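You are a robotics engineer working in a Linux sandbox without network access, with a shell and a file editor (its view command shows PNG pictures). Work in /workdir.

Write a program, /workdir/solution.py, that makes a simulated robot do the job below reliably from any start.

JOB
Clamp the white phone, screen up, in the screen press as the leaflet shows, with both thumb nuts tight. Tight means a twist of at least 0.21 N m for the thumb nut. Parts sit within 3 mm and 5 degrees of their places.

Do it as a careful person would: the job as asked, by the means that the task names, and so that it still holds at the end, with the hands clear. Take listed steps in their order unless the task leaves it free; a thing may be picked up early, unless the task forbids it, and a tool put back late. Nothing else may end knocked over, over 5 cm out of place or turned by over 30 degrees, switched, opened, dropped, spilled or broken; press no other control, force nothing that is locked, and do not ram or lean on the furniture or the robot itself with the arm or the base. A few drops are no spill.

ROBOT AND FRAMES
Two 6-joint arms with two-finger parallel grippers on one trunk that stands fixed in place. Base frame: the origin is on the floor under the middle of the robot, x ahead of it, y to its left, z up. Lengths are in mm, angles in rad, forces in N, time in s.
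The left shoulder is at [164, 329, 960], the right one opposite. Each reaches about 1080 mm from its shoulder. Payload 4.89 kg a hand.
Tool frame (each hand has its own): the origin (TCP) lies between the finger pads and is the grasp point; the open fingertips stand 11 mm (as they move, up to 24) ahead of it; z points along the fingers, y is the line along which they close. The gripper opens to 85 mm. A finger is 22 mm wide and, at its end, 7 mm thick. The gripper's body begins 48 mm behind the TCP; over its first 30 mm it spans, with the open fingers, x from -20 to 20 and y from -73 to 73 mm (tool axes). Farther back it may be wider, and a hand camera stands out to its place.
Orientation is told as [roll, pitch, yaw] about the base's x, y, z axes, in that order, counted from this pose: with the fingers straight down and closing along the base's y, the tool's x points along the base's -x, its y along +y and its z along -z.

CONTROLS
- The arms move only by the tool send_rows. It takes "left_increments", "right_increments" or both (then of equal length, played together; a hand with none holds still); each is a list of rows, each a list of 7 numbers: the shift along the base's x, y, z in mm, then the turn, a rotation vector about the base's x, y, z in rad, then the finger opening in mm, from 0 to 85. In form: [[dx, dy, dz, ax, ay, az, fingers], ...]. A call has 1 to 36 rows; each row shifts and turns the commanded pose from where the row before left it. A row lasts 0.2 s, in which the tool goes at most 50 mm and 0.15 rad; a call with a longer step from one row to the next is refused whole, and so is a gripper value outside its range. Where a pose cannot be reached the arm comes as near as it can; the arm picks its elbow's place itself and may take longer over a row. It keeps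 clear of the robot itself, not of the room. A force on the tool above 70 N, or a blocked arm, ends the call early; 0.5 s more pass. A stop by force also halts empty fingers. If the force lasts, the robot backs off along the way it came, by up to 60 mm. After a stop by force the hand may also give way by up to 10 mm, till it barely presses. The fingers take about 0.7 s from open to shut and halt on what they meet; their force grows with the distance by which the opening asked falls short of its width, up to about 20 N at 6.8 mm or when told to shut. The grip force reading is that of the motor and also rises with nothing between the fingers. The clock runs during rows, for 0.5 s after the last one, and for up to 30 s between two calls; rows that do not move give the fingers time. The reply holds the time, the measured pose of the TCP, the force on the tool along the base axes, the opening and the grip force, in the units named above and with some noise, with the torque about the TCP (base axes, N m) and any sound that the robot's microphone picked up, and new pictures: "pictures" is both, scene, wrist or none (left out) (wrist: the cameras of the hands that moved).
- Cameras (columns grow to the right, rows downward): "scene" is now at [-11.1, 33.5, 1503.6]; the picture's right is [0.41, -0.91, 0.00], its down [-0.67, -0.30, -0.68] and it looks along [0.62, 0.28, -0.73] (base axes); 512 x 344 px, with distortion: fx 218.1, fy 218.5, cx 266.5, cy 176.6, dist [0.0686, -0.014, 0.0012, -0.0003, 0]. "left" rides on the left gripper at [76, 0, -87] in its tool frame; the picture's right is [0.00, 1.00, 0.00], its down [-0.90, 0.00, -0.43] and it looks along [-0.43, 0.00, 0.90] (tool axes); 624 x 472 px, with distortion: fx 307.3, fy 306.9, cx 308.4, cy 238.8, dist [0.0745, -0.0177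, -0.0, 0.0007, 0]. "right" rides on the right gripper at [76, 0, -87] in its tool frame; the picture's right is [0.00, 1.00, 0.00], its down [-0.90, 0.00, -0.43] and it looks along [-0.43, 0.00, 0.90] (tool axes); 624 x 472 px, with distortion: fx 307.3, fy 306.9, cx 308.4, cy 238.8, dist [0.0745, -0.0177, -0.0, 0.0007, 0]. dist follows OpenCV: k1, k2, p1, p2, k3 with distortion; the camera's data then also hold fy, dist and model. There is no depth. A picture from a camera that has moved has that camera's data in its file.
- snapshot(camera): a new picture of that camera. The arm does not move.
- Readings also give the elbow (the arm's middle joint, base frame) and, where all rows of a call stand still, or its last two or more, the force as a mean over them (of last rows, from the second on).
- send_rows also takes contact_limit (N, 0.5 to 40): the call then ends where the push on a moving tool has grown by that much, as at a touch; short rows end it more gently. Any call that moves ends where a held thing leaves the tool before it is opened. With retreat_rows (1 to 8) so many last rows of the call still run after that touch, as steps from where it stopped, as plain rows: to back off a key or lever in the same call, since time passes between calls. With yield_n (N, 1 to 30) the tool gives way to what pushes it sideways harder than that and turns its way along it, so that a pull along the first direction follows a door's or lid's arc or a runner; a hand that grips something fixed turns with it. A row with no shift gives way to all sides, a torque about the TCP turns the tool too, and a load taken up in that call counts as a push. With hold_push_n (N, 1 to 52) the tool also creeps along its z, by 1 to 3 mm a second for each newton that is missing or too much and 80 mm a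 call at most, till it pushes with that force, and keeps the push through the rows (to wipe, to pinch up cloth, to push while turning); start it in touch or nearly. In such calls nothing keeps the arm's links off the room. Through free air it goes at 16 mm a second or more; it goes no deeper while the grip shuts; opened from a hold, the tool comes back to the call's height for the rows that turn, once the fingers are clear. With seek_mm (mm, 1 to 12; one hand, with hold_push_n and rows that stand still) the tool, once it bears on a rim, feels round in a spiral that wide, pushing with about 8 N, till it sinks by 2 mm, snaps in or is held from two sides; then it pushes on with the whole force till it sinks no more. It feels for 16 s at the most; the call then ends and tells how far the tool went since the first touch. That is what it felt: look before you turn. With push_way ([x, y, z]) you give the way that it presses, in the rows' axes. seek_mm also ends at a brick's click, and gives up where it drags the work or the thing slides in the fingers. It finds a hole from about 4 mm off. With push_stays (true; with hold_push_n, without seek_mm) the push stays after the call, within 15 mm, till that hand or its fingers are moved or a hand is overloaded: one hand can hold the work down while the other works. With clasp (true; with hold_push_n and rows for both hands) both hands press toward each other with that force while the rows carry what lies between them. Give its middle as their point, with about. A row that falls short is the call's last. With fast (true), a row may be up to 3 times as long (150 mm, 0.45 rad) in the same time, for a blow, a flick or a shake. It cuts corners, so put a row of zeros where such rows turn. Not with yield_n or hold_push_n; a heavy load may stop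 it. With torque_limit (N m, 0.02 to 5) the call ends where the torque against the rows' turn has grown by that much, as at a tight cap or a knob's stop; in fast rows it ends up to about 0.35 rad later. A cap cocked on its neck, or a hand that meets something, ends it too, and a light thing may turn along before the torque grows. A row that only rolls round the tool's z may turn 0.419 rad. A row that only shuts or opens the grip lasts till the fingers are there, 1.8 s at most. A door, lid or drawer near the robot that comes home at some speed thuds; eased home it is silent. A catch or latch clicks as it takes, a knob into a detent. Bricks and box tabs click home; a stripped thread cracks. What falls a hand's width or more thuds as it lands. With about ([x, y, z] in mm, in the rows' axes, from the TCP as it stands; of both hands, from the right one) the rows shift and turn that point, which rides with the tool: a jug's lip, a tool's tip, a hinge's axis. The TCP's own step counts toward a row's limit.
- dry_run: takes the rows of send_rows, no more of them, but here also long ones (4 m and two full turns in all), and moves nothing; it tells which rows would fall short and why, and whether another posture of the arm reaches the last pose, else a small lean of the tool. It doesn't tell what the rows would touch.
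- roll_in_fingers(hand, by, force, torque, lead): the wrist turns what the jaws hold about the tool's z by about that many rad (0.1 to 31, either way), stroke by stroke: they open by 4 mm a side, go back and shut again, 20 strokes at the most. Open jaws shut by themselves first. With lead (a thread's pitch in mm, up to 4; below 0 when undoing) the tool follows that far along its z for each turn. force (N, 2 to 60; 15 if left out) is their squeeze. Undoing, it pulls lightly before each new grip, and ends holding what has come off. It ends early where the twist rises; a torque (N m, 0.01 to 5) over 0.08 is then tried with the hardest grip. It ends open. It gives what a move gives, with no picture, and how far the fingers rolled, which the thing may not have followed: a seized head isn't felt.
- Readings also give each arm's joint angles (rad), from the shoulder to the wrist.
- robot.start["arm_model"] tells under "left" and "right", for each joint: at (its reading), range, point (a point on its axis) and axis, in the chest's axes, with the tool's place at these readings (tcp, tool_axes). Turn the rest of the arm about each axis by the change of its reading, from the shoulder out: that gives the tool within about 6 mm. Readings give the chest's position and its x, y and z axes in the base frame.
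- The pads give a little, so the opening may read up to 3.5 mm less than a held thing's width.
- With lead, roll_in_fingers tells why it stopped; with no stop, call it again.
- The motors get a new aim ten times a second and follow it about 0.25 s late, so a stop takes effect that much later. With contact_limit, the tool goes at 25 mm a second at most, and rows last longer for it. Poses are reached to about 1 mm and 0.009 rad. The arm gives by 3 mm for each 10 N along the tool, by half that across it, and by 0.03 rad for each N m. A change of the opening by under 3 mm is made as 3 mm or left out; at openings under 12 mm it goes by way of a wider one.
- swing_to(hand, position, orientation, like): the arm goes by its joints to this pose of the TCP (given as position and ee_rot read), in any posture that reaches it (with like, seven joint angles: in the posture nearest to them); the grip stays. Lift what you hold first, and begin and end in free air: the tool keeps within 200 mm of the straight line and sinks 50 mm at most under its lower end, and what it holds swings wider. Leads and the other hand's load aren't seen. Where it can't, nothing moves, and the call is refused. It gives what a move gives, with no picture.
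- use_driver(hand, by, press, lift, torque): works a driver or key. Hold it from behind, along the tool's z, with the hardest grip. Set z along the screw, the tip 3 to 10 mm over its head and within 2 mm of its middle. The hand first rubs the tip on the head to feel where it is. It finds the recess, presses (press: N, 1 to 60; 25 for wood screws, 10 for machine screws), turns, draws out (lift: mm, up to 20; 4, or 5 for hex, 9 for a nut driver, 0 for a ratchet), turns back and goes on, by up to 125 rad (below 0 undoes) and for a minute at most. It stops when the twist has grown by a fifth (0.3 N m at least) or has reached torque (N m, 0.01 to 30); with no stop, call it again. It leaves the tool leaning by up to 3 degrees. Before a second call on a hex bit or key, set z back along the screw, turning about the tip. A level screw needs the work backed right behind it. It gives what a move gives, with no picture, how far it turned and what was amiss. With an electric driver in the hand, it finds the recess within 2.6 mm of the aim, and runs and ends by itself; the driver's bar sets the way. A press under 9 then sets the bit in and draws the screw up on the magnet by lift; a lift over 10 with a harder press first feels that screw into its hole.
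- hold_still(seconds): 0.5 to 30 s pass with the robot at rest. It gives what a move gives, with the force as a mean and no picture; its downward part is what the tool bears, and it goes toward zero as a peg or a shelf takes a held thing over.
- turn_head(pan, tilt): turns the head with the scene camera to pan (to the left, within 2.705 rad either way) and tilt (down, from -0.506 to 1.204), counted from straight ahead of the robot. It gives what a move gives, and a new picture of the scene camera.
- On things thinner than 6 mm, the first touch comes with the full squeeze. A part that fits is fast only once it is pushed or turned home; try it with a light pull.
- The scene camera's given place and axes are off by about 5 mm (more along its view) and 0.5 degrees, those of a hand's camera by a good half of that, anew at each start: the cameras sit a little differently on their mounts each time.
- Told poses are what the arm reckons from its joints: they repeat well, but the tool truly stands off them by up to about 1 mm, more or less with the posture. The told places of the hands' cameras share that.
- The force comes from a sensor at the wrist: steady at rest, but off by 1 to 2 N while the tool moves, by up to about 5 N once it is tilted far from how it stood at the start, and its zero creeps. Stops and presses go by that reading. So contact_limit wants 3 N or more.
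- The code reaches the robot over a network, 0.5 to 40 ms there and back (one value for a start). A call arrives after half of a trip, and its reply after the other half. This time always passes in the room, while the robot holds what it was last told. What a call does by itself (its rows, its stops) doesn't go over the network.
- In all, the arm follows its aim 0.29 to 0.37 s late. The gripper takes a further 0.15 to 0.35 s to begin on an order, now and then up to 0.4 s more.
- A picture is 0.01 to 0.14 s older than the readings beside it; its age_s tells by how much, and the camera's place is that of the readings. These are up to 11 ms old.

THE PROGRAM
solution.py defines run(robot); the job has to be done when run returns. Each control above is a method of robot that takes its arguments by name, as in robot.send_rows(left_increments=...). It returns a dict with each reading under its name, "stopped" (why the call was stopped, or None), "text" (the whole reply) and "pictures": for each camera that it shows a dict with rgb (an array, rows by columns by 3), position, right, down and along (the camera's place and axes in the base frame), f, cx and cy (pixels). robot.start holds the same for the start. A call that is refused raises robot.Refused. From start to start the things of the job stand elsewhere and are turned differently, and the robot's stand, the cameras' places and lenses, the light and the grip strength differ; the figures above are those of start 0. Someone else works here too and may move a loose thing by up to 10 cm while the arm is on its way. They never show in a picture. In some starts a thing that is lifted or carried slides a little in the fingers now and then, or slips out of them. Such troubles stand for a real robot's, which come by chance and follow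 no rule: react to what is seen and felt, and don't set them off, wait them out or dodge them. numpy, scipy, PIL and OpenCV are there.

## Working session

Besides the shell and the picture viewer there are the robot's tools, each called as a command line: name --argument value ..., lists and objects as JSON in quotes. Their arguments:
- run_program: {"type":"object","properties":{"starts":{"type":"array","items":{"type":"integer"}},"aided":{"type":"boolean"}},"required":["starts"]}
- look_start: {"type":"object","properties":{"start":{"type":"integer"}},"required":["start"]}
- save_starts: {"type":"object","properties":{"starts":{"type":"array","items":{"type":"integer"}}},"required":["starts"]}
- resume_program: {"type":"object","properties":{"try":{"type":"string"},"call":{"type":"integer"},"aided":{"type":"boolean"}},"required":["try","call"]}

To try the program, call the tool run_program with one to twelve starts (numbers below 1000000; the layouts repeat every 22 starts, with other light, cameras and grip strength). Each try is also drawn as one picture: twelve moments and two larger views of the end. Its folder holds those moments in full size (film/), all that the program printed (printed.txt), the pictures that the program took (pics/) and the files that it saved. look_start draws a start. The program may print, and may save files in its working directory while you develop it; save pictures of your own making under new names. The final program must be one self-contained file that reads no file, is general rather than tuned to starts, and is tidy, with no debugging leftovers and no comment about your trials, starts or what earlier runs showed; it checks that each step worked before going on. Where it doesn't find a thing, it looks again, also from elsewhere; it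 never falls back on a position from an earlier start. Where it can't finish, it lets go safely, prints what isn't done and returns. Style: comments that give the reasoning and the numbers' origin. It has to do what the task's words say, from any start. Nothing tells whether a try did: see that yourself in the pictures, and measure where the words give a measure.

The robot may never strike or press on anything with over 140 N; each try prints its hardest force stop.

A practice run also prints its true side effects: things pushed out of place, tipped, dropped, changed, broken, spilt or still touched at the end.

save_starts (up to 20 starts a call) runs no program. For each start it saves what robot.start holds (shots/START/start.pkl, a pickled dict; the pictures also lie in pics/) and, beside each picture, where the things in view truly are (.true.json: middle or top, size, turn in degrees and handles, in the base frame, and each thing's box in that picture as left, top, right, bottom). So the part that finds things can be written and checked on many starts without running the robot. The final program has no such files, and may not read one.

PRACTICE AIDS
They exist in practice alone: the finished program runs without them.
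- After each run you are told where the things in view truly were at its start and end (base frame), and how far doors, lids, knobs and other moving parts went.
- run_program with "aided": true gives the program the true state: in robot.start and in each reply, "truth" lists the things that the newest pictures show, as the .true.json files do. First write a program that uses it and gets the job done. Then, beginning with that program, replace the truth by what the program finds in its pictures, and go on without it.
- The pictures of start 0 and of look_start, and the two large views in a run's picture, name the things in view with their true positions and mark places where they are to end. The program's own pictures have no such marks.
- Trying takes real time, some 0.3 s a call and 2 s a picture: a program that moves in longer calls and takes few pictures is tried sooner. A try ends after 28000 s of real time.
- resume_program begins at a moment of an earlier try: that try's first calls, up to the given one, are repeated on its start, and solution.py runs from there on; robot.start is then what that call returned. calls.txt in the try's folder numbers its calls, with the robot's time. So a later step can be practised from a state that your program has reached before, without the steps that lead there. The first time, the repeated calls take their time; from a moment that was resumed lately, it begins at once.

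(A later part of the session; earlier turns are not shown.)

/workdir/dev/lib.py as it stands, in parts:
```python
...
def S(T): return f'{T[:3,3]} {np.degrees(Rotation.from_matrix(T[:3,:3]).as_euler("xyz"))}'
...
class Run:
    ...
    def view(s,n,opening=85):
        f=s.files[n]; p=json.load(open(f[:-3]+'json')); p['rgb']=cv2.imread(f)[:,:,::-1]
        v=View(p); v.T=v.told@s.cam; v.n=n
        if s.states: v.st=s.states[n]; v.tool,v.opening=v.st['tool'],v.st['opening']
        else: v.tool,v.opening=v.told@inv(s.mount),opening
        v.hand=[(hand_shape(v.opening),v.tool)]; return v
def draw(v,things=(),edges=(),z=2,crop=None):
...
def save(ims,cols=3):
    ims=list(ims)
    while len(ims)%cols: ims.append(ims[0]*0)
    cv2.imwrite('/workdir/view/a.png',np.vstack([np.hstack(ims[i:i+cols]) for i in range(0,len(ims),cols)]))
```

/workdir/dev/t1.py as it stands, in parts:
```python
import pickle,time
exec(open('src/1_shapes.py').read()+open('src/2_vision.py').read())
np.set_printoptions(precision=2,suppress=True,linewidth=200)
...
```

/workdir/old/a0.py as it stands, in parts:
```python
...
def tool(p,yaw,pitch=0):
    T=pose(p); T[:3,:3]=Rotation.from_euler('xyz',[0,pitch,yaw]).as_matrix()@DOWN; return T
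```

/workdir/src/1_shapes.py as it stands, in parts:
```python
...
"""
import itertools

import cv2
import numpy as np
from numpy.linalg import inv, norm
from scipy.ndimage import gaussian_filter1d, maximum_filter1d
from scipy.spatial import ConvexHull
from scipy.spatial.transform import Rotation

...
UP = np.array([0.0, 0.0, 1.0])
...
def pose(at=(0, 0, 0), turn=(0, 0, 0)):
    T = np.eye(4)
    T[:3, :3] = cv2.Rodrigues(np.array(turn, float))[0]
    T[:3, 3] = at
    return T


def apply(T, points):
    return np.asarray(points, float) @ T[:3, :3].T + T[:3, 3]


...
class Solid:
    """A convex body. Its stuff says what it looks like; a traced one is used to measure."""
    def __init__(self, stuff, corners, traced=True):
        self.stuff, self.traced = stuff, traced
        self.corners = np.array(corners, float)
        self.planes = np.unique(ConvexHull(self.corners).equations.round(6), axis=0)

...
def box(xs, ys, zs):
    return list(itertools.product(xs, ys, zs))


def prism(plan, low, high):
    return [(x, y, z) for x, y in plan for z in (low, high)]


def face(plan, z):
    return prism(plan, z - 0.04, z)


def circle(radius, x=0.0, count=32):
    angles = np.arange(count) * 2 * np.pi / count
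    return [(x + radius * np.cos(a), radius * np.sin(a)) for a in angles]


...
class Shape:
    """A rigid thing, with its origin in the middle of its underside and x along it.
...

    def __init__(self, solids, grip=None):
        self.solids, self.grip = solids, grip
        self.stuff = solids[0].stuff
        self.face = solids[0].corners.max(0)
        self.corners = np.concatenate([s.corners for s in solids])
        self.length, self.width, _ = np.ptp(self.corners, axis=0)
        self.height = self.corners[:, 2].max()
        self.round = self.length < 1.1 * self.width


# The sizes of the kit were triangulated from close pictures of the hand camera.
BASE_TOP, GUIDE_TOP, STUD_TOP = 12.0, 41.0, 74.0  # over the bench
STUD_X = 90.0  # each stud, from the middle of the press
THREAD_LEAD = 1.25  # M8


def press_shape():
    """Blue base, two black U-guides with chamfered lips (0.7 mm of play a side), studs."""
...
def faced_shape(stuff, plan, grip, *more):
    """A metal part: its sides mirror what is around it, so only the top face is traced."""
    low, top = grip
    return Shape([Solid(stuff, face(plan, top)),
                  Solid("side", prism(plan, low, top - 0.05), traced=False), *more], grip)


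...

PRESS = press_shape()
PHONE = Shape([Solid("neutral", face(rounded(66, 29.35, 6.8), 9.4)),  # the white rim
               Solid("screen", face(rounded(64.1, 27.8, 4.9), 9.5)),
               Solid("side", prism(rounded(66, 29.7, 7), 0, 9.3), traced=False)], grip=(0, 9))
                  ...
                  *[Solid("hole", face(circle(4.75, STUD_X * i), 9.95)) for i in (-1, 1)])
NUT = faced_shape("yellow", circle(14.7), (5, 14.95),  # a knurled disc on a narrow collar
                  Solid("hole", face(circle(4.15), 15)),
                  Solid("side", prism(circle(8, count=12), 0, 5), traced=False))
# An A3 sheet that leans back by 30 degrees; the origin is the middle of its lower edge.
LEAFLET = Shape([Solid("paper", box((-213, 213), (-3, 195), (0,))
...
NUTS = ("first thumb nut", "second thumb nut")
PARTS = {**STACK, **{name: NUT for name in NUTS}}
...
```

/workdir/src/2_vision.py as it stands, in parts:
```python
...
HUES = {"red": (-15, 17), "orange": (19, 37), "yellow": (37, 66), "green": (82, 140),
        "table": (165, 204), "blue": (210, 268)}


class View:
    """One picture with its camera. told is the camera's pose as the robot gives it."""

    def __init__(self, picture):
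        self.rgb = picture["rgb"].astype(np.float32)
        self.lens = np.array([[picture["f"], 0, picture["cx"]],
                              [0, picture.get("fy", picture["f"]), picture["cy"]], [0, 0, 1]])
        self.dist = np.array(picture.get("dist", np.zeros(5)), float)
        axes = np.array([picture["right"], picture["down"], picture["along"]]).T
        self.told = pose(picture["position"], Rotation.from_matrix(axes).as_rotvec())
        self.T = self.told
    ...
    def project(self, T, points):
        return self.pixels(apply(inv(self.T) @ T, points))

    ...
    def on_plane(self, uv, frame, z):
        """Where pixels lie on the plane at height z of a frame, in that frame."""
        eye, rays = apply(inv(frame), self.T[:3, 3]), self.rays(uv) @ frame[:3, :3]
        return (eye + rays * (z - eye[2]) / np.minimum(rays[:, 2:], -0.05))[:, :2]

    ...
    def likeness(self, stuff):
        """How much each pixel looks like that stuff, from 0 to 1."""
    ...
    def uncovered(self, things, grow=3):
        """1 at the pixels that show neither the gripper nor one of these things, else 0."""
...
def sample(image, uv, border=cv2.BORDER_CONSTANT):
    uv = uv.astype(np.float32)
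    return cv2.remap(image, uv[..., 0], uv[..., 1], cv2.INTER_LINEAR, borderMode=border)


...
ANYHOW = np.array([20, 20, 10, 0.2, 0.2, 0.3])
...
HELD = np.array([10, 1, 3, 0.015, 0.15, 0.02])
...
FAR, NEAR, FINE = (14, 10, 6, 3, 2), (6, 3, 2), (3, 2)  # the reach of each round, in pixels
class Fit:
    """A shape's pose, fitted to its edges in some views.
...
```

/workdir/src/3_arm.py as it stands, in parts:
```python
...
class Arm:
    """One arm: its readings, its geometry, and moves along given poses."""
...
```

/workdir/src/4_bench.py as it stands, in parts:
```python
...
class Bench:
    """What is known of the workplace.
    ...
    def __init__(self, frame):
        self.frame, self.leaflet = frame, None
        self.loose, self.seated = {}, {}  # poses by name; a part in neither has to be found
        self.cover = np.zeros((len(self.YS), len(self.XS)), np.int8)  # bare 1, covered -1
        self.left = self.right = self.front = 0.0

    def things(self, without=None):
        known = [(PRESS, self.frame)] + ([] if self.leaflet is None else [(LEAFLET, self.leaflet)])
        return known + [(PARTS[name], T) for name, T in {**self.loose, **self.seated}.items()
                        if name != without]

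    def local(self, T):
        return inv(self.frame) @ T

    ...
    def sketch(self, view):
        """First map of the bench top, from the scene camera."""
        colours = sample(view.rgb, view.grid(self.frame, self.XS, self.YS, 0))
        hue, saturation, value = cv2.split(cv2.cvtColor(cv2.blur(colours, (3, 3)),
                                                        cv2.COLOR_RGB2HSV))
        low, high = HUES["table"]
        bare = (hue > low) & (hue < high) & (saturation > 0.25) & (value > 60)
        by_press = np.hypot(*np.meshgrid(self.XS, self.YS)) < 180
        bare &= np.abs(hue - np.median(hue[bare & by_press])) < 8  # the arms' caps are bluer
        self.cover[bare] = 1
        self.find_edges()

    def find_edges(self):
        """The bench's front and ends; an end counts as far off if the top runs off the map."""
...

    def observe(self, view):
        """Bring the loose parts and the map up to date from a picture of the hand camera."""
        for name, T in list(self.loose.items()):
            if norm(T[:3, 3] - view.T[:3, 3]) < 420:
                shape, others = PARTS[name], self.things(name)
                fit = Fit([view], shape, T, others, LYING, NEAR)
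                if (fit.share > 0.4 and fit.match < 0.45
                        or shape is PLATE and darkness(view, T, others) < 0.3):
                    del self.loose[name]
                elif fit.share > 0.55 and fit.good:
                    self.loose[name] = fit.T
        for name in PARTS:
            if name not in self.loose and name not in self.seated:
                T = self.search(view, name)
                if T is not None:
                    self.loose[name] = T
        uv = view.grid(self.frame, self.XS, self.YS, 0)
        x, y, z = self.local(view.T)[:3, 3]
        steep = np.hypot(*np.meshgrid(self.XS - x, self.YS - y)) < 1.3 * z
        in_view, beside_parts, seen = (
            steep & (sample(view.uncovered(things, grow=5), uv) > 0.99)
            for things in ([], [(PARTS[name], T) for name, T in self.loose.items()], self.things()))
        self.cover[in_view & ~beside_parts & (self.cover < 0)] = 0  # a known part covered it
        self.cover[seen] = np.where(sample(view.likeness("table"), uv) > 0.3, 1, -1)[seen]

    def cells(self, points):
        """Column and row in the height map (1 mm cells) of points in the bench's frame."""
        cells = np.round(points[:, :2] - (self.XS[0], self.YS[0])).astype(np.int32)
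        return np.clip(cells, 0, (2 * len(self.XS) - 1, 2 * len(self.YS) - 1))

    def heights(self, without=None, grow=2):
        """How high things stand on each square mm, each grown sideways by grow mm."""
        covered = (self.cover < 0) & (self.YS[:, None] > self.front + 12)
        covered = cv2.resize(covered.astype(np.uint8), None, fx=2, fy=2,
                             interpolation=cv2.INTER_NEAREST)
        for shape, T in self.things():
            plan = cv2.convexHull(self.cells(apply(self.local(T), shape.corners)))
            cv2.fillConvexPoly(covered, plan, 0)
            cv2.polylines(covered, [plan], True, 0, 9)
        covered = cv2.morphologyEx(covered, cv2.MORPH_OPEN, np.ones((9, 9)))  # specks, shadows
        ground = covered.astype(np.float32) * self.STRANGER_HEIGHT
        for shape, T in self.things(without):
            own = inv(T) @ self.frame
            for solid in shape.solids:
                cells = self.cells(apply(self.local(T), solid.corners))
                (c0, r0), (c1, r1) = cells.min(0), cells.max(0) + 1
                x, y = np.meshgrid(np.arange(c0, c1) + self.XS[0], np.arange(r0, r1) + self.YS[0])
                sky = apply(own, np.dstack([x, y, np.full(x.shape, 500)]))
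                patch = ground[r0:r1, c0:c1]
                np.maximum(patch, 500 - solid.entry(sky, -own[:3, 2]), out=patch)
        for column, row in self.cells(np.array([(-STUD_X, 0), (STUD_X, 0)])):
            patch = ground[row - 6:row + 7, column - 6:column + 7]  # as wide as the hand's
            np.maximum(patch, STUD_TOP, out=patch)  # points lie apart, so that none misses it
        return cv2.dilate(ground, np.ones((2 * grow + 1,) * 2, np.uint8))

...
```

```bash
cd /workdir && cat > dev/t14.py <<'E'
exec(open('/workdir/dev/lib.py').read())
first=[];entered=[];over=[]
for d in sorted(glob.glob('/workdir/runs/017_*')):
    r=Run(d.split('/')[-1]); prev=None; fresh=False
    for n in r.snaps:
        st=r.states[n]; h=st['held']
        if h in NUTS:
            v=r.view(n); v.name=r.name; v.frame=r.frame
            z=(inv(r.frame)@v.tool@st['in_hand'])[:3,3]
            if prev!=h: first.append(v); fresh=True
            elif z[2]<73.3 and fresh: entered.append(v); fresh=False
            elif z[2]>80: over.append(v)
        prev=h
pickle.dump(None,open('/tmp/x','wb'))
print(len(first),len(over),len(entered))
def nut(R,h,top=15): return faced_shape("yellow", circle(R), (5, top-.05), Solid("hole", face(circle(h), top)), Solid("side", prism(circle(8, count=12), 0, 5), traced=False))
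def go(sh,spread,verbose=False):
    out=[]
    for vs in (first,over,entered):
        E=[]
        for v in vs:
            g=v.tool@v.st['as_picked']
            f=Fit([v],sh,g,[],spread,NEAR)
            if vs is entered:
                L=inv(v.frame)@f.T; e=np.r_[L[0,3]-90*np.sign(L[0,3]),L[1,3],L[2,3]-70.4,np.degrees(Rotation.from_matrix(L[:3,:3]).as_euler('xyz')[1]),f.match]
            else:
                L=inv(g)@f.T; e=np.r_[L[:3,3],np.degrees(Rotation.from_matrix(L[:3,:3]).as_euler('xyz')[1]),f.match]
            E.append(e)
            if verbose: print(v.name,v.n,e)
        E=np.array(E); m=np.median(E,0); out.append(f'{m} ± {1.48*np.median(np.abs(E-m),0)[[0,2,3]]}')
    return ' | '.join(out)
for R,h in ((14.7,4.15),(14.85,4.15),(14.85,4.3),(15,4.3)):
    for sp in (0.15,0.01):
        print(R,h,sp,go(nut(R,h),np.array([10,1,3,0.015,sp,0.02])))
print('tight',go(nut(14.7,4.15),np.array([10,1,0.1,0.015,0.003,0.02]),True))
E
python3 dev/t14.py
```

```text
27 23 19
14.7 4.15 0.15 [ 0.38 -0.01  0.36 -0.86  0.98] ± [0.41 0.21 0.23] | [ 0.48  0.11  0.48 -0.83  0.96] ± [0.4  0.25 0.19] | [ 0.48 -0.01  0.71 -0.64  0.96] ± [0.22 0.33 0.22]
14.7 4.15 0.01 [-0.39 -0.01 -0.32 -0.06  0.98] ± [0.56 0.23 0.01] | [-0.17  0.09 -0.29 -0.05  0.96] ± [0.6  0.43 0.01] | [-1.04  0.42 -0.88  0.99  0.95] ± [0.25 0.31 0.24]
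14.85 4.15 0.15 [ 0.3  -0.01  0.16 -1.44  0.98] ± [0.34 0.3  0.16] | [ 0.56  0.11  0.21 -1.39  0.96] ± [0.54 0.23 0.16] | [ 0.42  0.01  0.46 -1.18  0.97] ± [0.22 0.37 0.28]
14.85 4.15 0.01 [-1.   -0.01 -1.06 -0.09  0.98] ± [0.45 0.32 0.01] | [-0.66  0.11 -1.   -0.09  0.96] ± [0.62 0.32 0.02] | [-1.54  0.56 -1.55  0.96  0.96] ± [0.21 0.27 0.25]
14.85 4.3 0.15 [-0.22 -0.04 -0.42 -1.07  0.98] ± [0.33 0.26 0.35] | [-0.15  0.1  -0.54 -1.1   0.96] ± [0.34 0.22 0.19] | [-0.26  0.19 -0.27 -0.89  0.96] ± [0.23 0.39 0.37]
14.85 4.3 0.01 [-1.16 -0.05 -1.3  -0.08  0.98] ± [0.45 0.34 0.02] | [-0.99  0.1  -1.38 -0.08  0.96] ± [0.54 0.3  0.01] | [-1.87  0.67 -1.9   1.    0.95] ± [0.27 0.27 0.27]
15 4.3 0.15 [-0.21 -0.04 -0.57 -1.72  0.98] ± [0.29 0.29 0.28] | [-0.14  0.1  -0.77 -1.65  0.95] ± [0.45 0.2  0.18] | [-0.3   0.21 -0.49 -1.42  0.97] ± [0.25 0.41 0.38]
15 4.3 0.01 [-1.78 -0.06 -2.08 -0.12  0.98] ± [0.45 0.28 0.02] | [-1.52  0.11 -2.07 -0.11  0.96] ± [0.6  0.25 0.01] | [-2.39  0.82 -2.7   0.94  0.96] ± [0.27 0.32 0.24]
017_start12 161 [-0.23 -0.13  0.    0.    0.97]
017_start12 216 [ 0.07 -0.13  0.   -0.    0.98]
017_start12 230 [0.35 0.04 0.   0.   0.98]
017_start13 148 [ 1.12  0.36 -0.   -0.01  0.98]
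017_start13 198 [-0.18  0.31 -0.   -0.01  0.97]
017_start15 156 [ 0.08 -0.86  0.    0.    0.96]
017_start15 211 [-0.21 -0.65 -0.01 -0.02  0.98]
017_start18 199 [-0.57 -0.43 -0.   -0.02  0.95]
017_start18 216 [-0.66 -0.37 -0.   -0.01  0.99]
017_start18 279 [-0.41 -0.01 -0.   -0.    0.95]
017_start18 344 [ 0.27 -0.04 -0.   -0.01  0.95]
017_start18 367 [-0.96 -0.37 -0.   -0.02  1.  ]
017_start18 428 [-0.09 -0.12 -0.   -0.02  0.97]
017_start18 480 [-0.21 -0.19 -0.   -0.02  0.95]
017_start2 164 [-0.14 -0.07 -0.   -0.01  1.  ]
017_start2 218 [ 0.16 -0.22 -0.   -0.01  0.99]
017_start2 281 [ 0.44 -0.6  -0.   -0.01  0.99]
017_start3 151 [-0.12  0.52 -0.   -0.01  0.94]
017_start3 203 [ 0.25  0.39 -0.   -0.01  0.96]
017_start5 169 [-0.23  0.46 -0.01 -0.03  0.99]
017_start5 219 [-0.33  0.58 -0.   -0.01  0.98]
017_start8 151 [-0.47  0.59 -0.   -0.01  0.99]
017_start8 203 [-0.23  0.78 -0.   -0.01  0.98]
017_start9 155 [ 0.3   0.51 -0.   -0.    0.98]
017_start9 171 [-0.33  0.65 -0.   -0.01  1.  ]
017_start9 223 [0.04 0.64 0.   0.01 0.96]
017_start9 239 [-0.06  0.46 -0.   -0.01  1.  ]
017_start12 163 [ 0.21  0.44 -0.   -0.01  0.99]
017_start12 232 [0.19 0.68 0.   0.   0.97]
017_start13 150 [ 1.74  0.12 -0.   -0.01  0.97]
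017_start13 200 [ 1.08  0.31 -0.   -0.01  0.91]
017_start15 158 [-0.44 -0.2   0.   -0.    0.93]
017_start15 213 [-0.57 -0.29 -0.   -0.01  0.95]
017_start18 218 [ 2.14  0.34 -0.01 -0.02  0.63]
017_start18 220 [ 2.21  0.12 -0.01 -0.02  0.66]
017_start18 281 [ 0.01  0.12 -0.   -0.01  0.95]
017_start18 369 [-0.64  0.06 -0.   -0.02  0.98]
017_start18 430 [ 0.16  0.1  -0.   -0.01  0.94]
017_start18 482 [-0.31  0.34 -0.   -0.01  0.92]
017_start2 166 [-0.8   0.15 -0.   -0.01  0.98]
017_start2 220 [-0.39  0.07 -0.   -0.01  0.96]
017_start2 283 [-0.39  0.27 -0.   -0.01  0.96]
017_start3 153 [-0.02  0.29 -0.   -0.01  0.94]
017_start3 205 [0.22 0.05 0.   0.01 0.96]
017_start5 171 [-0.01  0.07 -0.   -0.02  0.95]
017_start5 221 [-0.13  0.01  0.    0.    0.93]
017_start8 153 [ 0.69 -0.18 -0.   -0.01  0.98]
017_start8 205 [ 0.33  0.18 -0.   -0.02  0.98]
017_start9 173 [ 0.01  0.01 -0.   -0.01  0.98]
017_start9 241 [ 0.25  0.09  0.   -0.    0.96]
017_start12 169 [0.01 0.39 0.42 1.24 0.88]
017_start13 155 [-0.06 -0.56  0.59  1.07  0.94]
017_start13 208 [ 0.02 -0.22  0.37  1.25  0.93]
017_start15 218 [0.12 0.31 0.55 1.07 0.91]
017_start18 259 [1.03 0.14 3.92 6.3  0.42]
017_start18 286 [-0.03  0.27  0.64  0.66  0.95]
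017_start18 376 [-0.57  0.38  0.57  1.75  0.8 ]
017_start18 437 [0.33 0.03 0.85 0.79 0.9 ]
017_start18 487 [ 0.29 -0.06  1.32  1.59  0.79]
017_start2 171 [-0.3   0.08  0.49  1.35  0.95]
017_start2 226 [0.2  0.16 0.67 1.07 0.95]
017_start2 293 [-0.51  0.41 -0.04  1.19  0.97]
017_start3 159 [ 0.23 -0.43  0.91  0.95  0.92]
017_start3 218 [-0.71  0.56 -0.08  1.18  0.95]
017_start5 177 [ 0.45 -0.14  1.25  1.07  0.84]
017_start5 228 [-0.58  0.45  0.11  1.36  0.93]
017_start8 158 [0.18 0.09 0.74 1.07 0.95]
017_start9 179 [-0.23  0.15  0.43  0.79  0.99]
017_start9 248 [0.03 0.3  0.41 0.68 0.97]
tight [-0.14 -0.01 -0.   -0.01  0.98] ± [0.31 0.   0.01] | [ 0.01  0.12 -0.   -0.01  0.96] ± [0.47 0.   0.01] | [0.02 0.15 0.57 1.07 0.93] ± [0.37 0.25 0.25]
```

```bash
cd /workdir && sed -n 1,30p runs/017_start6/log.txt | cut -c1-300; grep -h -B3 "left the tool;" runs/01[4-7]*/log.txt | cut -c1-220 | grep -v "^--" | grep -v "!!" | grep -E "pick|left the"; cat > dev/t11.py <<'E'
exec(open('/workdir/dev/lib.py').read())
r=Run('017_start6'); ims=[]
print(r.snaps)
for n in r.snaps[9:15]:
    v=r.view(n); st=v.st
    ims.append(draw(v,[(PARTS[k],T) for k,T in st['loose'].items()],[],z=1))
save(ims,3)
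E
python3 dev/t11.py
```

```text
   5.7 #1   find_press right press [ 866.07 -218.43  740.  ] [  0.    0.  -89.7] leaflet [114. 146.   0.] [0. 0. 9.] edges -2000 366.0 -268.0
  38.1 #13  measure_press press [ 867.43 -213.92  740.97] [ -0.    0.  -89.8] leaflet [112. 144.   0.] [0. 0. 9.] edges -2000 366.0 -268.0 cam [3.27 1.44 0.51] [-0.1  0.1  0.1]
  55.4 #17  survey () edges -2000 368.0 -270.0 green pad [905. -32. 741.]; red pad [ 907. -432.  740.]; pressure  [ 792. -375.  741.]; first thu [929.  36. 741.]; second th [644. -40. 741.]; bridge ba [ 665. -259.  741.]
  59.9 #19  locate green pad [904.42 -32.18 740.7 ] [0.2 0.2 1.6] local [-181.63   37.51   -0.3 ] [ 0.2  0.2 91.4]
  70.5 #26      send_rows {'contact_limit': 8} [] [903.8, -32.0, 762.4]  F [-0.3, -1.1, 0.0] T [0.17, -0.05, 0.01] 71.3
  74.4 #29  measure_held slid [ 0.29  0.01 -0.48] [ 0.  -0.3 -0.2] at [-181.79   37.47   30.21] [ 0.  -0.3 91.3] m 0.98
  74.4 #29  pick green pad exact=True grasp [-0.5  -0.04 22.41] [ 0.1 -5.  -0.2] open 57.1 slack 15 side 354
  78.7 #30      send_rows {} ['stopped in row 17 (right hand): the held thing left the tool; the commanded pose is now the measured one'] [878.9, -173.4, 848.7]  F [-0.1, -0.2, -0.1] T [0.02, 0.01, 0.01] 2.3
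  78.7 #30  !! travel stopped in row 17 (right hand): the held thing left the tool; the commanded pose is now the measured one
  81.5 #32  recover () done 
 115.2 #45  survey ('green pad',) edges -2000 368.0 -270.0 red pad [ 907. -433.  740.]; pressure  [ 792. -375.  741.]; first thu [929.  35. 741.]; second th [644. -40. 741.]; bridge ba [ 665. -259.  741.]; green pad [ 914. -135.  741.]
 120.2 #47  locate green pad [ 918.32 -132.67  761.76] [-46.9   0.  -69.2] local [-81.11  51.12  20.79] [-46.9   0.   20.6]
 120.2 #47  !! pick there is no room to take the green pad
 124.4 #49  recover () done 
 128.6 #51  locate green pad [ 918.26 -132.57  761.89] [-46.8  -0.2 -69.3] local [-81.21  51.06  20.91] [-46.8  -0.2  20.6]
 128.6 #51  !! pick there is no room to take the green pad
 132.2 #53  recover () done 
 134.6 #55  locate green pad [ 918.29 -132.6   761.79] [-46.8  -0.2 -69.3] local [-81.18  51.09  20.81] [-46.8  -0.2  20.6]
 134.6 #55  !! pick there is no room to take the green pad
 138.2 #57  recover () done 
 140.7 #59  locate green pad [ 918.23 -132.58  761.76] [-46.8  -0.2 -69.3] local [-81.2   51.03  20.79] [-46.8  -0.2  20.5]
 140.7 #59  !! pick there is no room to take the green pad
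 144.2 #61  recover () done 
 146.7 #63  locate green pad [ 918.26 -132.58  761.82] [-46.8  -0.2 -69.3] local [-81.2   51.06  20.85] [-46.8  -0.2  20.5]
 146.7 #63  !! pick there is no room to take the green pad
 150.3 #65  recover () done 
 152.7 #67  locate green pad [ 918.63 -132.83  761.57] [-46.8  -0.3 -69.3] local [-80.94  51.43  20.6 ] [-46.8  -0.3  20.5]
 152.7 #67  !! pick there is no room to take the green pad
 156.3 #69  recover () done 
 158.8 #71  locate green pad [ 918.5  -132.4   761.79] [-46.8  -0.3 -69.3] local [-81.38  51.31  20.81] [-46.8  -0.3  20.5]
 266.5 #143     send_rows {} ['stopped in row 6 (left hand): the held thing left the tool; the commanded pose is now the measured one'] [704.0, 438.5, 841.8] F [-0.4, -0.3, 0.2] T [0.04, -0.05, 0.0] 15.6
 775.2 #480     send_rows {} ['stopped in row 6 (left hand): the held thing left the tool; the commanded pose is now the measured one'] [805.6, 557.7, 797.1] F [-0.1, -0.2, 0.0] T [0.03, -0.02, -0.02] 0.0
 563.2 #242     send_rows {} ['stopped in row 5 (right hand): the held thing left the tool; the commanded pose is now the measured one'] [869.0, -124.2, 864.2] F [-1.3, -1.2, 0.0] T [0.21, -0.16, -0.01] 0.0
  97.0 #42  pick green pad exact=True grasp [-0.48  0.   21.04] [-0.  -0.2 -0.2] open 57.0 slack 203 side 91
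 100.7 #43      send_rows {} ['stopped in row 14 (right hand): the held thing left the tool; the commanded pose is now the measured one'] [903.5, -280.9, 846.3] F [-0.1, 0.8, 0.6] T [-0.1, -0.01, -0.02] 0.0
 199.6 #102 pick red pad exact=True grasp [-0.48  0.   21.48] [-0.  -0.   0.1] open 57.0 slack 81 side 11
 210.3 #107     send_rows {} ['stopped in row 9 (right hand): the held thing left the tool; the commanded pose is now the measured one'] [851.4, -346.3, 826.3] F [0.7, 0.4, 0.6] T [-0.05, 0.1, 0.0] 1.9
 525.4 #218     send_rows {} ['stopped in row 5 (right hand): the held thing left the tool; the commanded pose is now the measured one'] [867.0, -124.2, 863.3] F [-0.2, -0.1, -0.4] T [0.02, -0.04, 0.0] 0.0
 505.9 #216 pick second thumb nut exact=False grasp [ 1.18  0.05 25.04] [   0.1   -5.1 -179.9] open 26.9 slack 25 side 267
 509.7 #217     send_rows {} ['stopped in row 14 (right hand): the held thing left the tool; the commanded pose is now the measured one'] [827.2, -60.0, 798.0]  F [-0.5, -0.4, 1.2] T [0.07, -0.06, -0.02] 0.0
 142.0 #67  pick phone exact=True grasp [ 0.16  0.04 19.87] [-0.1 -0.2 -0.2] open 59.2 slack 140 side 319
 144.2 #68      send_rows {} ['stopped in row 8 (right hand): the held thing left the tool; the commanded pose is now the measured one'] [809.7, -125.1, 837.7]  F [0.3, 0.4, -0.4] T [-0.07, 0.05, 0.0] 35.2
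 296.0 #158     send_rows {} ['stopped in row 6 (right hand): the held thing left the tool; the commanded pose is now the measured one'] [634.9, -227.9, 798.0]  F [-0.2, -0.3, 0.6] T [0.05, -0.01, 0.0] 0.0
 538.9 #344 pick first thumb nut exact=True grasp [ 0.43  0.08 27.2 ] [  0.2  -0.2 179.8] open 28.7 slack 45 side 316
 541.4 #345     send_rows {} ['heard: thud', 'stopped in row 11 (right hand): the held thing left the tool; the commanded pose is now the measured one'] [868.4, -125.1, 852.0]  F [-0.2, 0.2, 0.2] T [-0.03, -0.01, -0.01] 
  74.4 #29  pick green pad exact=True grasp [-0.5  -0.04 22.41] [ 0.1 -5.  -0.2] open 57.1 slack 15 side 354
  78.7 #30      send_rows {} ['stopped in row 17 (right hand): the held thing left the tool; the commanded pose is now the measured one'] [878.9, -173.4, 848.7]  F [-0.1, -0.2, -0.1] T [0.02, 0.01, 0.01] 2.3
[3, 5, 7, 9, 11, 13, 15, 17, 19, 21, 29, 35, 37, 39, 41, 43, 45, 47, 51, 55, 59, 63, 67, 71, 75, 79, 83, 87, 91, 95, 99, 103, 107, 111]
```

View /workdir/view/a.png

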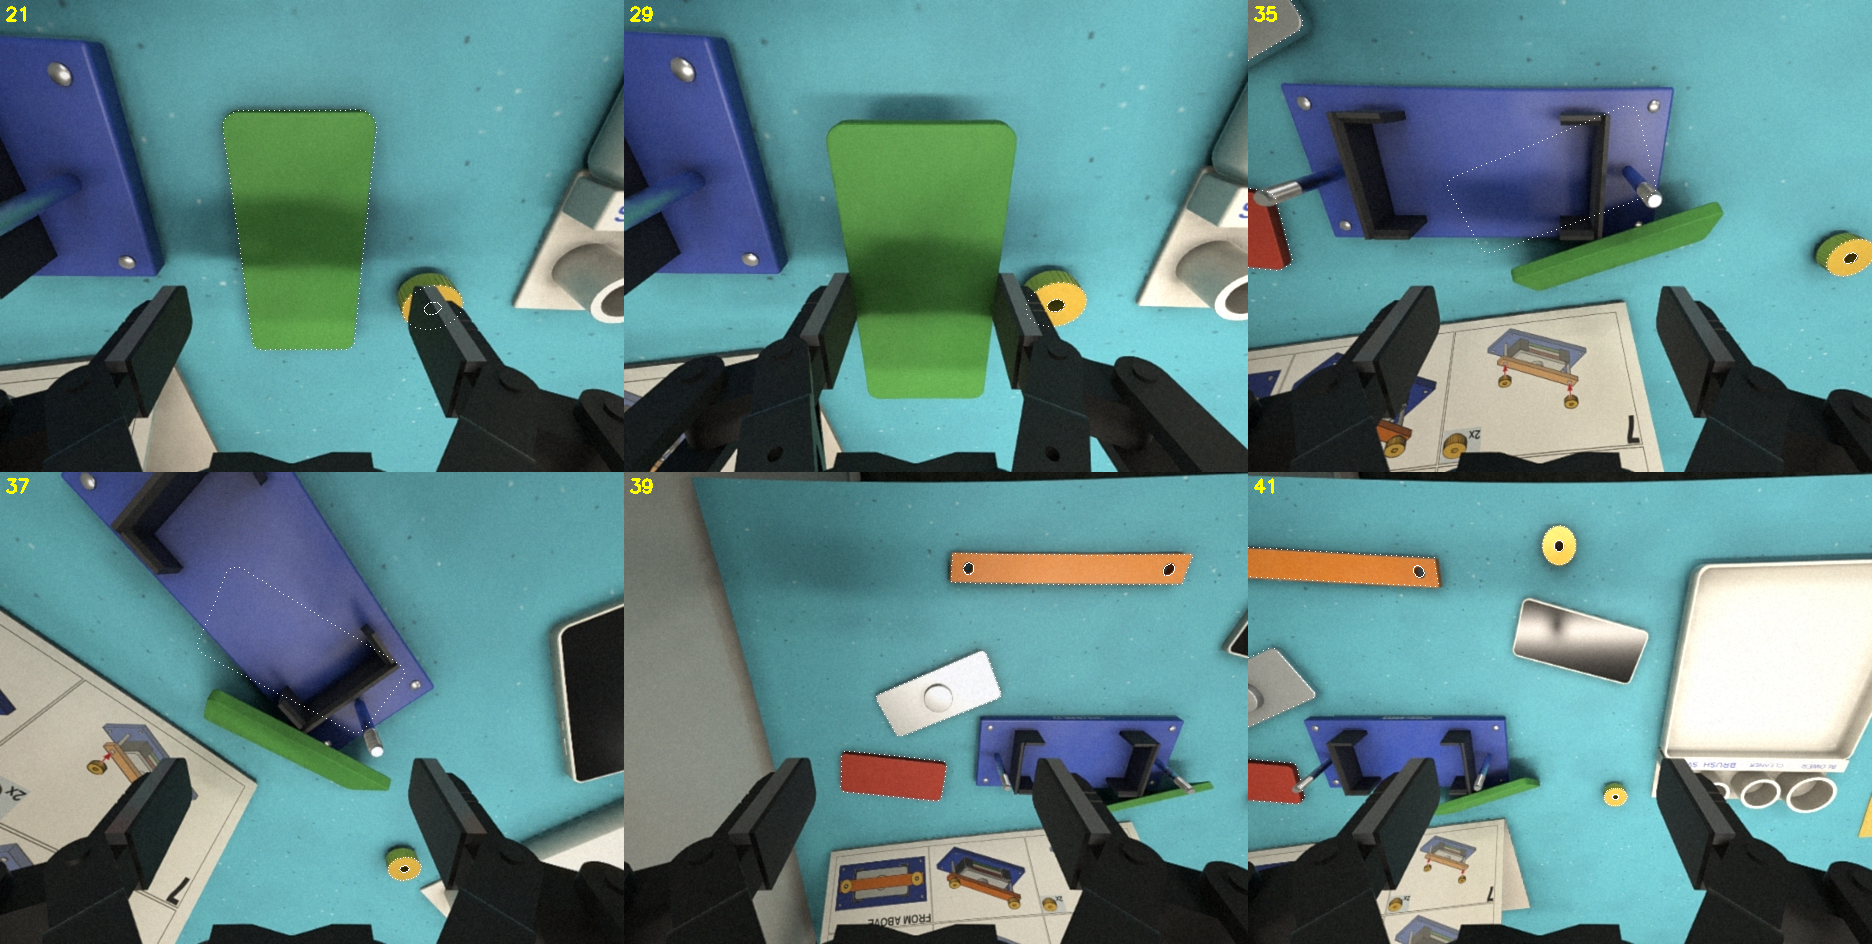

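```bash
cd /workdir && mkdir -p old/v17 && cp src/* old/v17/ && python3 - <<'E'
import re
def sub(f,a,b,n=1):
    s=open(f).read(); assert s.count(a)>=1,(f,a); assert n!=1 or s.count(a)==1,(f,a,s.count(a)); open(f,'w').write(s.replace(a,b))
f='src/1_shapes.py'
sub(f,'from scipy.ndimage import gaussian_filter1d, maximum_filter1d\n','from scipy.ndimage import gaussian_filter1d, maximum_filter1d\nfrom scipy.optimize import differential_evolution\n')
sub(f,'import itertools\n','import itertools\nfrom collections import namedtuple\n')
sub(f,'''        self.round = self.length < 1.1 * self.width
''','''        self.round = self.length < 1.1 * self.width
        self.middle = np.mean(grip) * UP

    def underside(self, margin=0):
        """Points all over the underside, and over a margin around it."""
        half = np.array([self.length, self.width]) / 2 + margin
        points = np.array(box(*(np.linspace(-h, h, int(h / 3) + 2) for h in half), (0,)))
        return points[norm(points, axis=1) < 1.1 * half[0]] if self.round else points
''')
sub(f,'def __init__(self, solids, grip=None):','def __init__(self, solids, grip=(0, 0)):')
sub(f,'''NUT = faced_shape("yellow", circle(14.7), (5, 14.95),  # a knurled disc on a narrow collar
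                  Solid("hole", face(circle(4.15), 15)),
                  Solid("side", prism(circle(8, count=12), 0, 5), traced=False))
''','''NUT = faced_shape("yellow", circle(14.57), (5, 14.95),  # a knurled disc on a narrow collar
                  Solid("side", prism(circle(8, count=16), 0.1, 5), traced=False),
                  Solid("yellow", face(circle(14.57), 5)),
                  Solid("yellow", face(circle(8, count=16), 0.1)),
                  *[Solid("hole", face(circle(4.29), z)) for z in (0.05, 15)])
''')
sub(f,'''PRESS = press_shape()
''','''PRESS = press_shape()
GUIDES_AND_STUDS = Shape(PRESS.solids[1:])
''')
E
cat > dev/t14b.py <<'E'
s=open('/workdir/dev/t14.py').read(); exec(s[:s.index('for R,h in')])
print(go(NUT,HELD)); print(go(NUT,HELD*(0.2,1,0.1,1,0.05,1)))
E
python3 dev/t14b.py; python3 - <<'E'
exec(open('/workdir/dev/lib.py').read())
class R: start=_st
a=Arm(R,'right'); print(a.links,a.tool,a.knuckle,a.forearm_aside,a.wrist_aside,a.base)
E
```

```text
27 23 19
[ 0.   -0.03  0.15 -0.13  0.98] ± [0.32 0.23 0.3 ] | [ 0.08  0.1   0.11 -0.04  0.95] ± [0.39 0.3  0.25] | [0.04 0.13 0.29 0.18 0.95] ± [0.19 0.31 0.28]
[-0.15 -0.03  0.01  0.02  0.98] ± [0.33 0.02 0.05] | [-0.01  0.1   0.01  0.01  0.94] ± [0.52 0.04 0.06] | [-0.05  0.13  0.5   0.99  0.96] ± [0.33 0.27 0.31]
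816.9145997953756 242.01767 99.91473 7.033290000000018 134.01972 [  59.9 -420.   959.9]
```

```bash
cd /workdir && cat > dev/ed.py <<'E'
def sub(f,a,b,n=1):
    f='/workdir/src/'+f; s=open(f).read(); assert s.count(a)>=1,(f,a); assert n!=1 or s.count(a)==1,(f,a,s.count(a)); open(f,'w').write(s.replace(a,b))
def between(f,a,b,new):
    f='/workdir/src/'+f; s=open(f).read(); i=s.index(a); j=s.index(b,i) if b else len(s); open(f,'w').write(s[:i]+new+s[j:])
def append(f,new):
    open('/workdir/src/'+f,'a').write(new)
E
python3 - <<'E'
exec(open('/workdir/dev/ed.py').read())
f='2_vision.py'
sub(f,'''        "table": (165, 204), "blue": (210, 268)}
''','''        "table": (165, 204), "blue": (210, 268),
        "brass": (35, 140), "copper": (17, 90)}  # nut and bar with the sides that mirror the bench
''')
append(f,'''

class Silhouettes:
    """Finds a tumbled part, whose face may be hidden, by its silhouette in several views.

    Each view comes with a map that is above 0 where it may show the part, below where not.
    """

    def __init__(self, views, maps, shape):
        self.views, self.maps, self.shape = views, maps, shape
        self.hull = shape.corners[ConvexHull(shape.corners).vertices]

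    def sums(self, T):
        """The maps' sum over the part's silhouettes, and their area."""
        total, area = 0.0, 1.0
        for view, values in zip(self.views, self.maps):
            uv = view.project(T, self.hull)
            low = np.clip(uv.min(0), 0, None).astype(int)
            high = np.clip(uv.max(0) + 2, 0, None).astype(int)
            patch = values[low[1]:high[1], low[0]:high[0]]
            if patch.size:
                mask = np.zeros(patch.shape, np.uint8)
                rim = cv2.convexHull(np.round(16 * (uv - low)).astype(np.int32))
                count = cv2.countNonZero(cv2.fillConvexPoly(mask, rim, 1, shift=4))
                total, area = total + count * cv2.mean(patch, mask)[0], area + count
        return total, area

    def filled(self, T):
        return np.divide(*self.sums(T))

    def best(self, frame, near, rolls):
        """The best pose near a point of a frame, rolled about its x within those bounds."""
        shape, reach = self.shape, 15 + self.shape.length / 4
        slope = 0 if shape.round else np.arcsin(STUD_TOP / shape.length)

        def placed(x):
            turn = Rotation.from_euler("xyz", x[3:]).as_rotvec()
            return frame @ pose(x[:3], turn) @ pose(-shape.middle)

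        bounds = [*np.add.outer(near, (-reach, reach)), (2, STUD_TOP + 15),
                  rolls, (-slope, slope), (-np.pi, np.pi)]
        found = differential_evolution(lambda x: -self.sums(placed(x))[0], bounds, tol=0.002,
                                       popsize=20, maxiter=120, polish=False)
        return placed(found.x)
''')
f='4_bench.py'
sub(f,'''        self.left = self.right = self.front = 0.0
''','''        self.once_bare = np.zeros_like(self.cover, np.uint8)
        self.left = self.right = self.front = 0.0
''')
sub(f,'''        self.cover[bare] = 1
        self.find_edges()
''','''        self.cover[bare] = self.once_bare[bare] = 1
        self.find_edges()
''')
sub(f,'''    def observe(self, view):
        """Bring the loose parts and the map up to date from a picture of the hand camera."""
        for name, T in list(self.loose.items()):
            if norm(T[:3, 3] - view.T[:3, 3]) < 420:
''','''    def traces(self, view, name):
        """1 where a pixel looks like the part and nothing known does, -1 where it cannot be it."""
        stuff, alike = ANY_SIDE[PARTS[name].stuff]
        known = [(GUIDES_AND_STUDS, self.frame), *self.things(name)]
        free = view.uncovered([thing for thing in known if thing[0].stuff in ("paper", *alike)], 2)
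        # A part that fell is on the press or where the bench was once bare, not in the tray.
        ground = cv2.erode(cv2.dilate(self.once_bare, np.ones((21, 21))), np.ones((29, 29)))
        pixels = np.argwhere(free >= 0)[:, ::-1]
        cells = (view.on_plane(pixels, self.frame, 0) - (self.XS[0], self.YS[0])) / 2
        free *= sample(ground, cells.reshape(*free.shape, 2))
        like = view.likeness(stuff)
        behind = np.maximum(view.likeness("table"), view.likeness("blue"))  # these hide nothing
        return like * free - (1 - like) * np.maximum(behind, 0.3) * view.uncovered([])

    def glimpse(self, view, name):
        """A level pose at the largest trace of a part in a view, or None if all are too small."""
        traces = cv2.morphologyEx((self.traces(view, name) > 0.5).astype(np.uint8),
                                  cv2.MORPH_OPEN, np.ones((5, 5)))
        _, _, boxes, middles = cv2.connectedComponentsWithStats(traces)
        if len(boxes) < 2:
            return None
        largest = 1 + np.argmax(boxes[1:, cv2.CC_STAT_AREA])
        T = self.frame @ pose((*view.on_plane(middles[largest], self.frame, 25)[0], 20))
        pixel = norm(T[:3, 3] - view.T[:3, 3]) / view.lens[0, 0]
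        edge_on = 6 * PARTS[name].length  # in square mm
        return T if boxes[largest, cv2.CC_STAT_AREA] * pixel ** 2 > edge_on else None

    def observe(self, view, but=None):
        """Bring the loose parts and the map up to date from a picture of the hand camera."""
        for name, T in list(self.loose.items()):
            if name != but and norm(T[:3, 3] - view.T[:3, 3]) < 420:
''')
sub(f,'''            if name not in self.loose and name not in self.seated:
''','''            if name != but and name not in self.loose and name not in self.seated:
''')
sub(f,'''1, -1)[seen]
''','''1, -1)[seen]
        self.once_bare[self.cover > 0] = 1
        for shape, T in self.things():
            cv2.fillConvexPoly(self.once_bare, self.plan(shape, T) // 2, 1)

    def plan(self, shape, T):
        return cv2.convexHull(self.cells(apply(self.local(T), shape.corners)))
''')
sub(f,'''            plan = cv2.convexHull(self.cells(apply(self.local(T), shape.corners)))
            cv2.fillConvexPoly(covered, plan, 0)
            cv2.polylines(covered, [plan], True, 0, 9)
''','''            cv2.fillConvexPoly(covered, self.plan(shape, T), 0)
            cv2.polylines(covered, [self.plan(shape, T)], True, 0, 9)
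''')
sub('2_vision.py','''

class View:''','''# For a part's face: what the whole part looks like from any side, and what else looks so.
NEUTRALS = ("black", "grey", "neutral")
ANY_SIDE = {"green": ("green", ("yellow",)), "red": ("red", ()),
            "neutral": ("neutral", NEUTRALS), "grey": ("neutral", NEUTRALS),
            "orange": ("copper", ("yellow",)), "yellow": ("brass", ("yellow", "green"))}


class View:''')
E
cat > dev/t15.py <<'E'
exec(open('/workdir/dev/lib.py').read())
def bench_at(r,n):
    """rebuild the bench as it was at snapshot n"""
    st=r.states[n]; b=Bench(r.frame); b.leaflet=st['leaflet']
    f=sorted(glob.glob(r.d+'/pics/*_scene.png'))[0]; p=json.load(open(f[:-3]+'json')); p['rgb']=cv2.imread(f)[:,:,::-1]
    b.sketch(View(p)); b.left,b.right,b.front=st['edges']
    for k in r.snaps[:8]: b.observe(r.view(k))
    b.loose=dict(st['loose']); b.seated=dict(st['seated']); return b
if __name__=='__main__' and len(sys.argv)>3:
    r=Run(sys.argv[1]); name=[k for k in PARTS if k.startswith(sys.argv[2])][0]; ns=[int(a) for a in sys.argv[3:]]
    b=bench_at(r,ns[0]); vs=[r.view(n) for n in ns]
    t=time.time(); maps=[b.traces(v,name) for v in vs]; g=b.glimpse(vs[0],name); print(S(b.local(g)),time.time()-t)
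    sil=Silhouettes(vs,maps,PARTS[name])
    for k in range(3):
        t=time.time(); T=sil.best(b.frame,b.local(g)[:2,3],(0,np.pi) if PARTS[name].round else (-1.6,1.6)); f=Fit(vs,PARTS[name],T,b.things(name),ANYHOW/5)
        print(S(b.local(T)),sil.sums(T),round(time.time()-t,1),'|',S(b.local(f.T)),f.share,f.match)
    save([draw(v,[(PARTS[name],T)],z=1) for v in vs]+[cv2.cvtColor(((m+1)*127).astype(np.uint8),cv2.COLOR_GRAY2BGR) for m in maps],len(vs))
E
python3 dev/t15.py 017_start6 green 35 37 47
```

```text
[-86.35  49.55  20.  ] [-0.  0. -0.] 0.26079845428466797
[-80.78  51.22  20.47] [-47.11   0.02  20.49] (25180.514104381204, 26078.0) 2.0 | [-81.15  51.11  21.29] [-46.85   0.1   20.68] 1.0 0.9937121199945644
[-81.16  51.    20.68] [  47.39   -0.13 -159.49] (25170.985169947147, 26018.0) 2.1 | [-81.16  51.11  21.29] [  46.85   -0.1  -159.32] 1.0 0.9937310986969754
[-80.94  51.24  20.52] [-47.11  -0.27  20.35] (25194.00078611076, 26060.0) 2.1 | [-81.16  51.11  21.29] [-46.85   0.09  20.67] 1.0 0.9938340254465529
```

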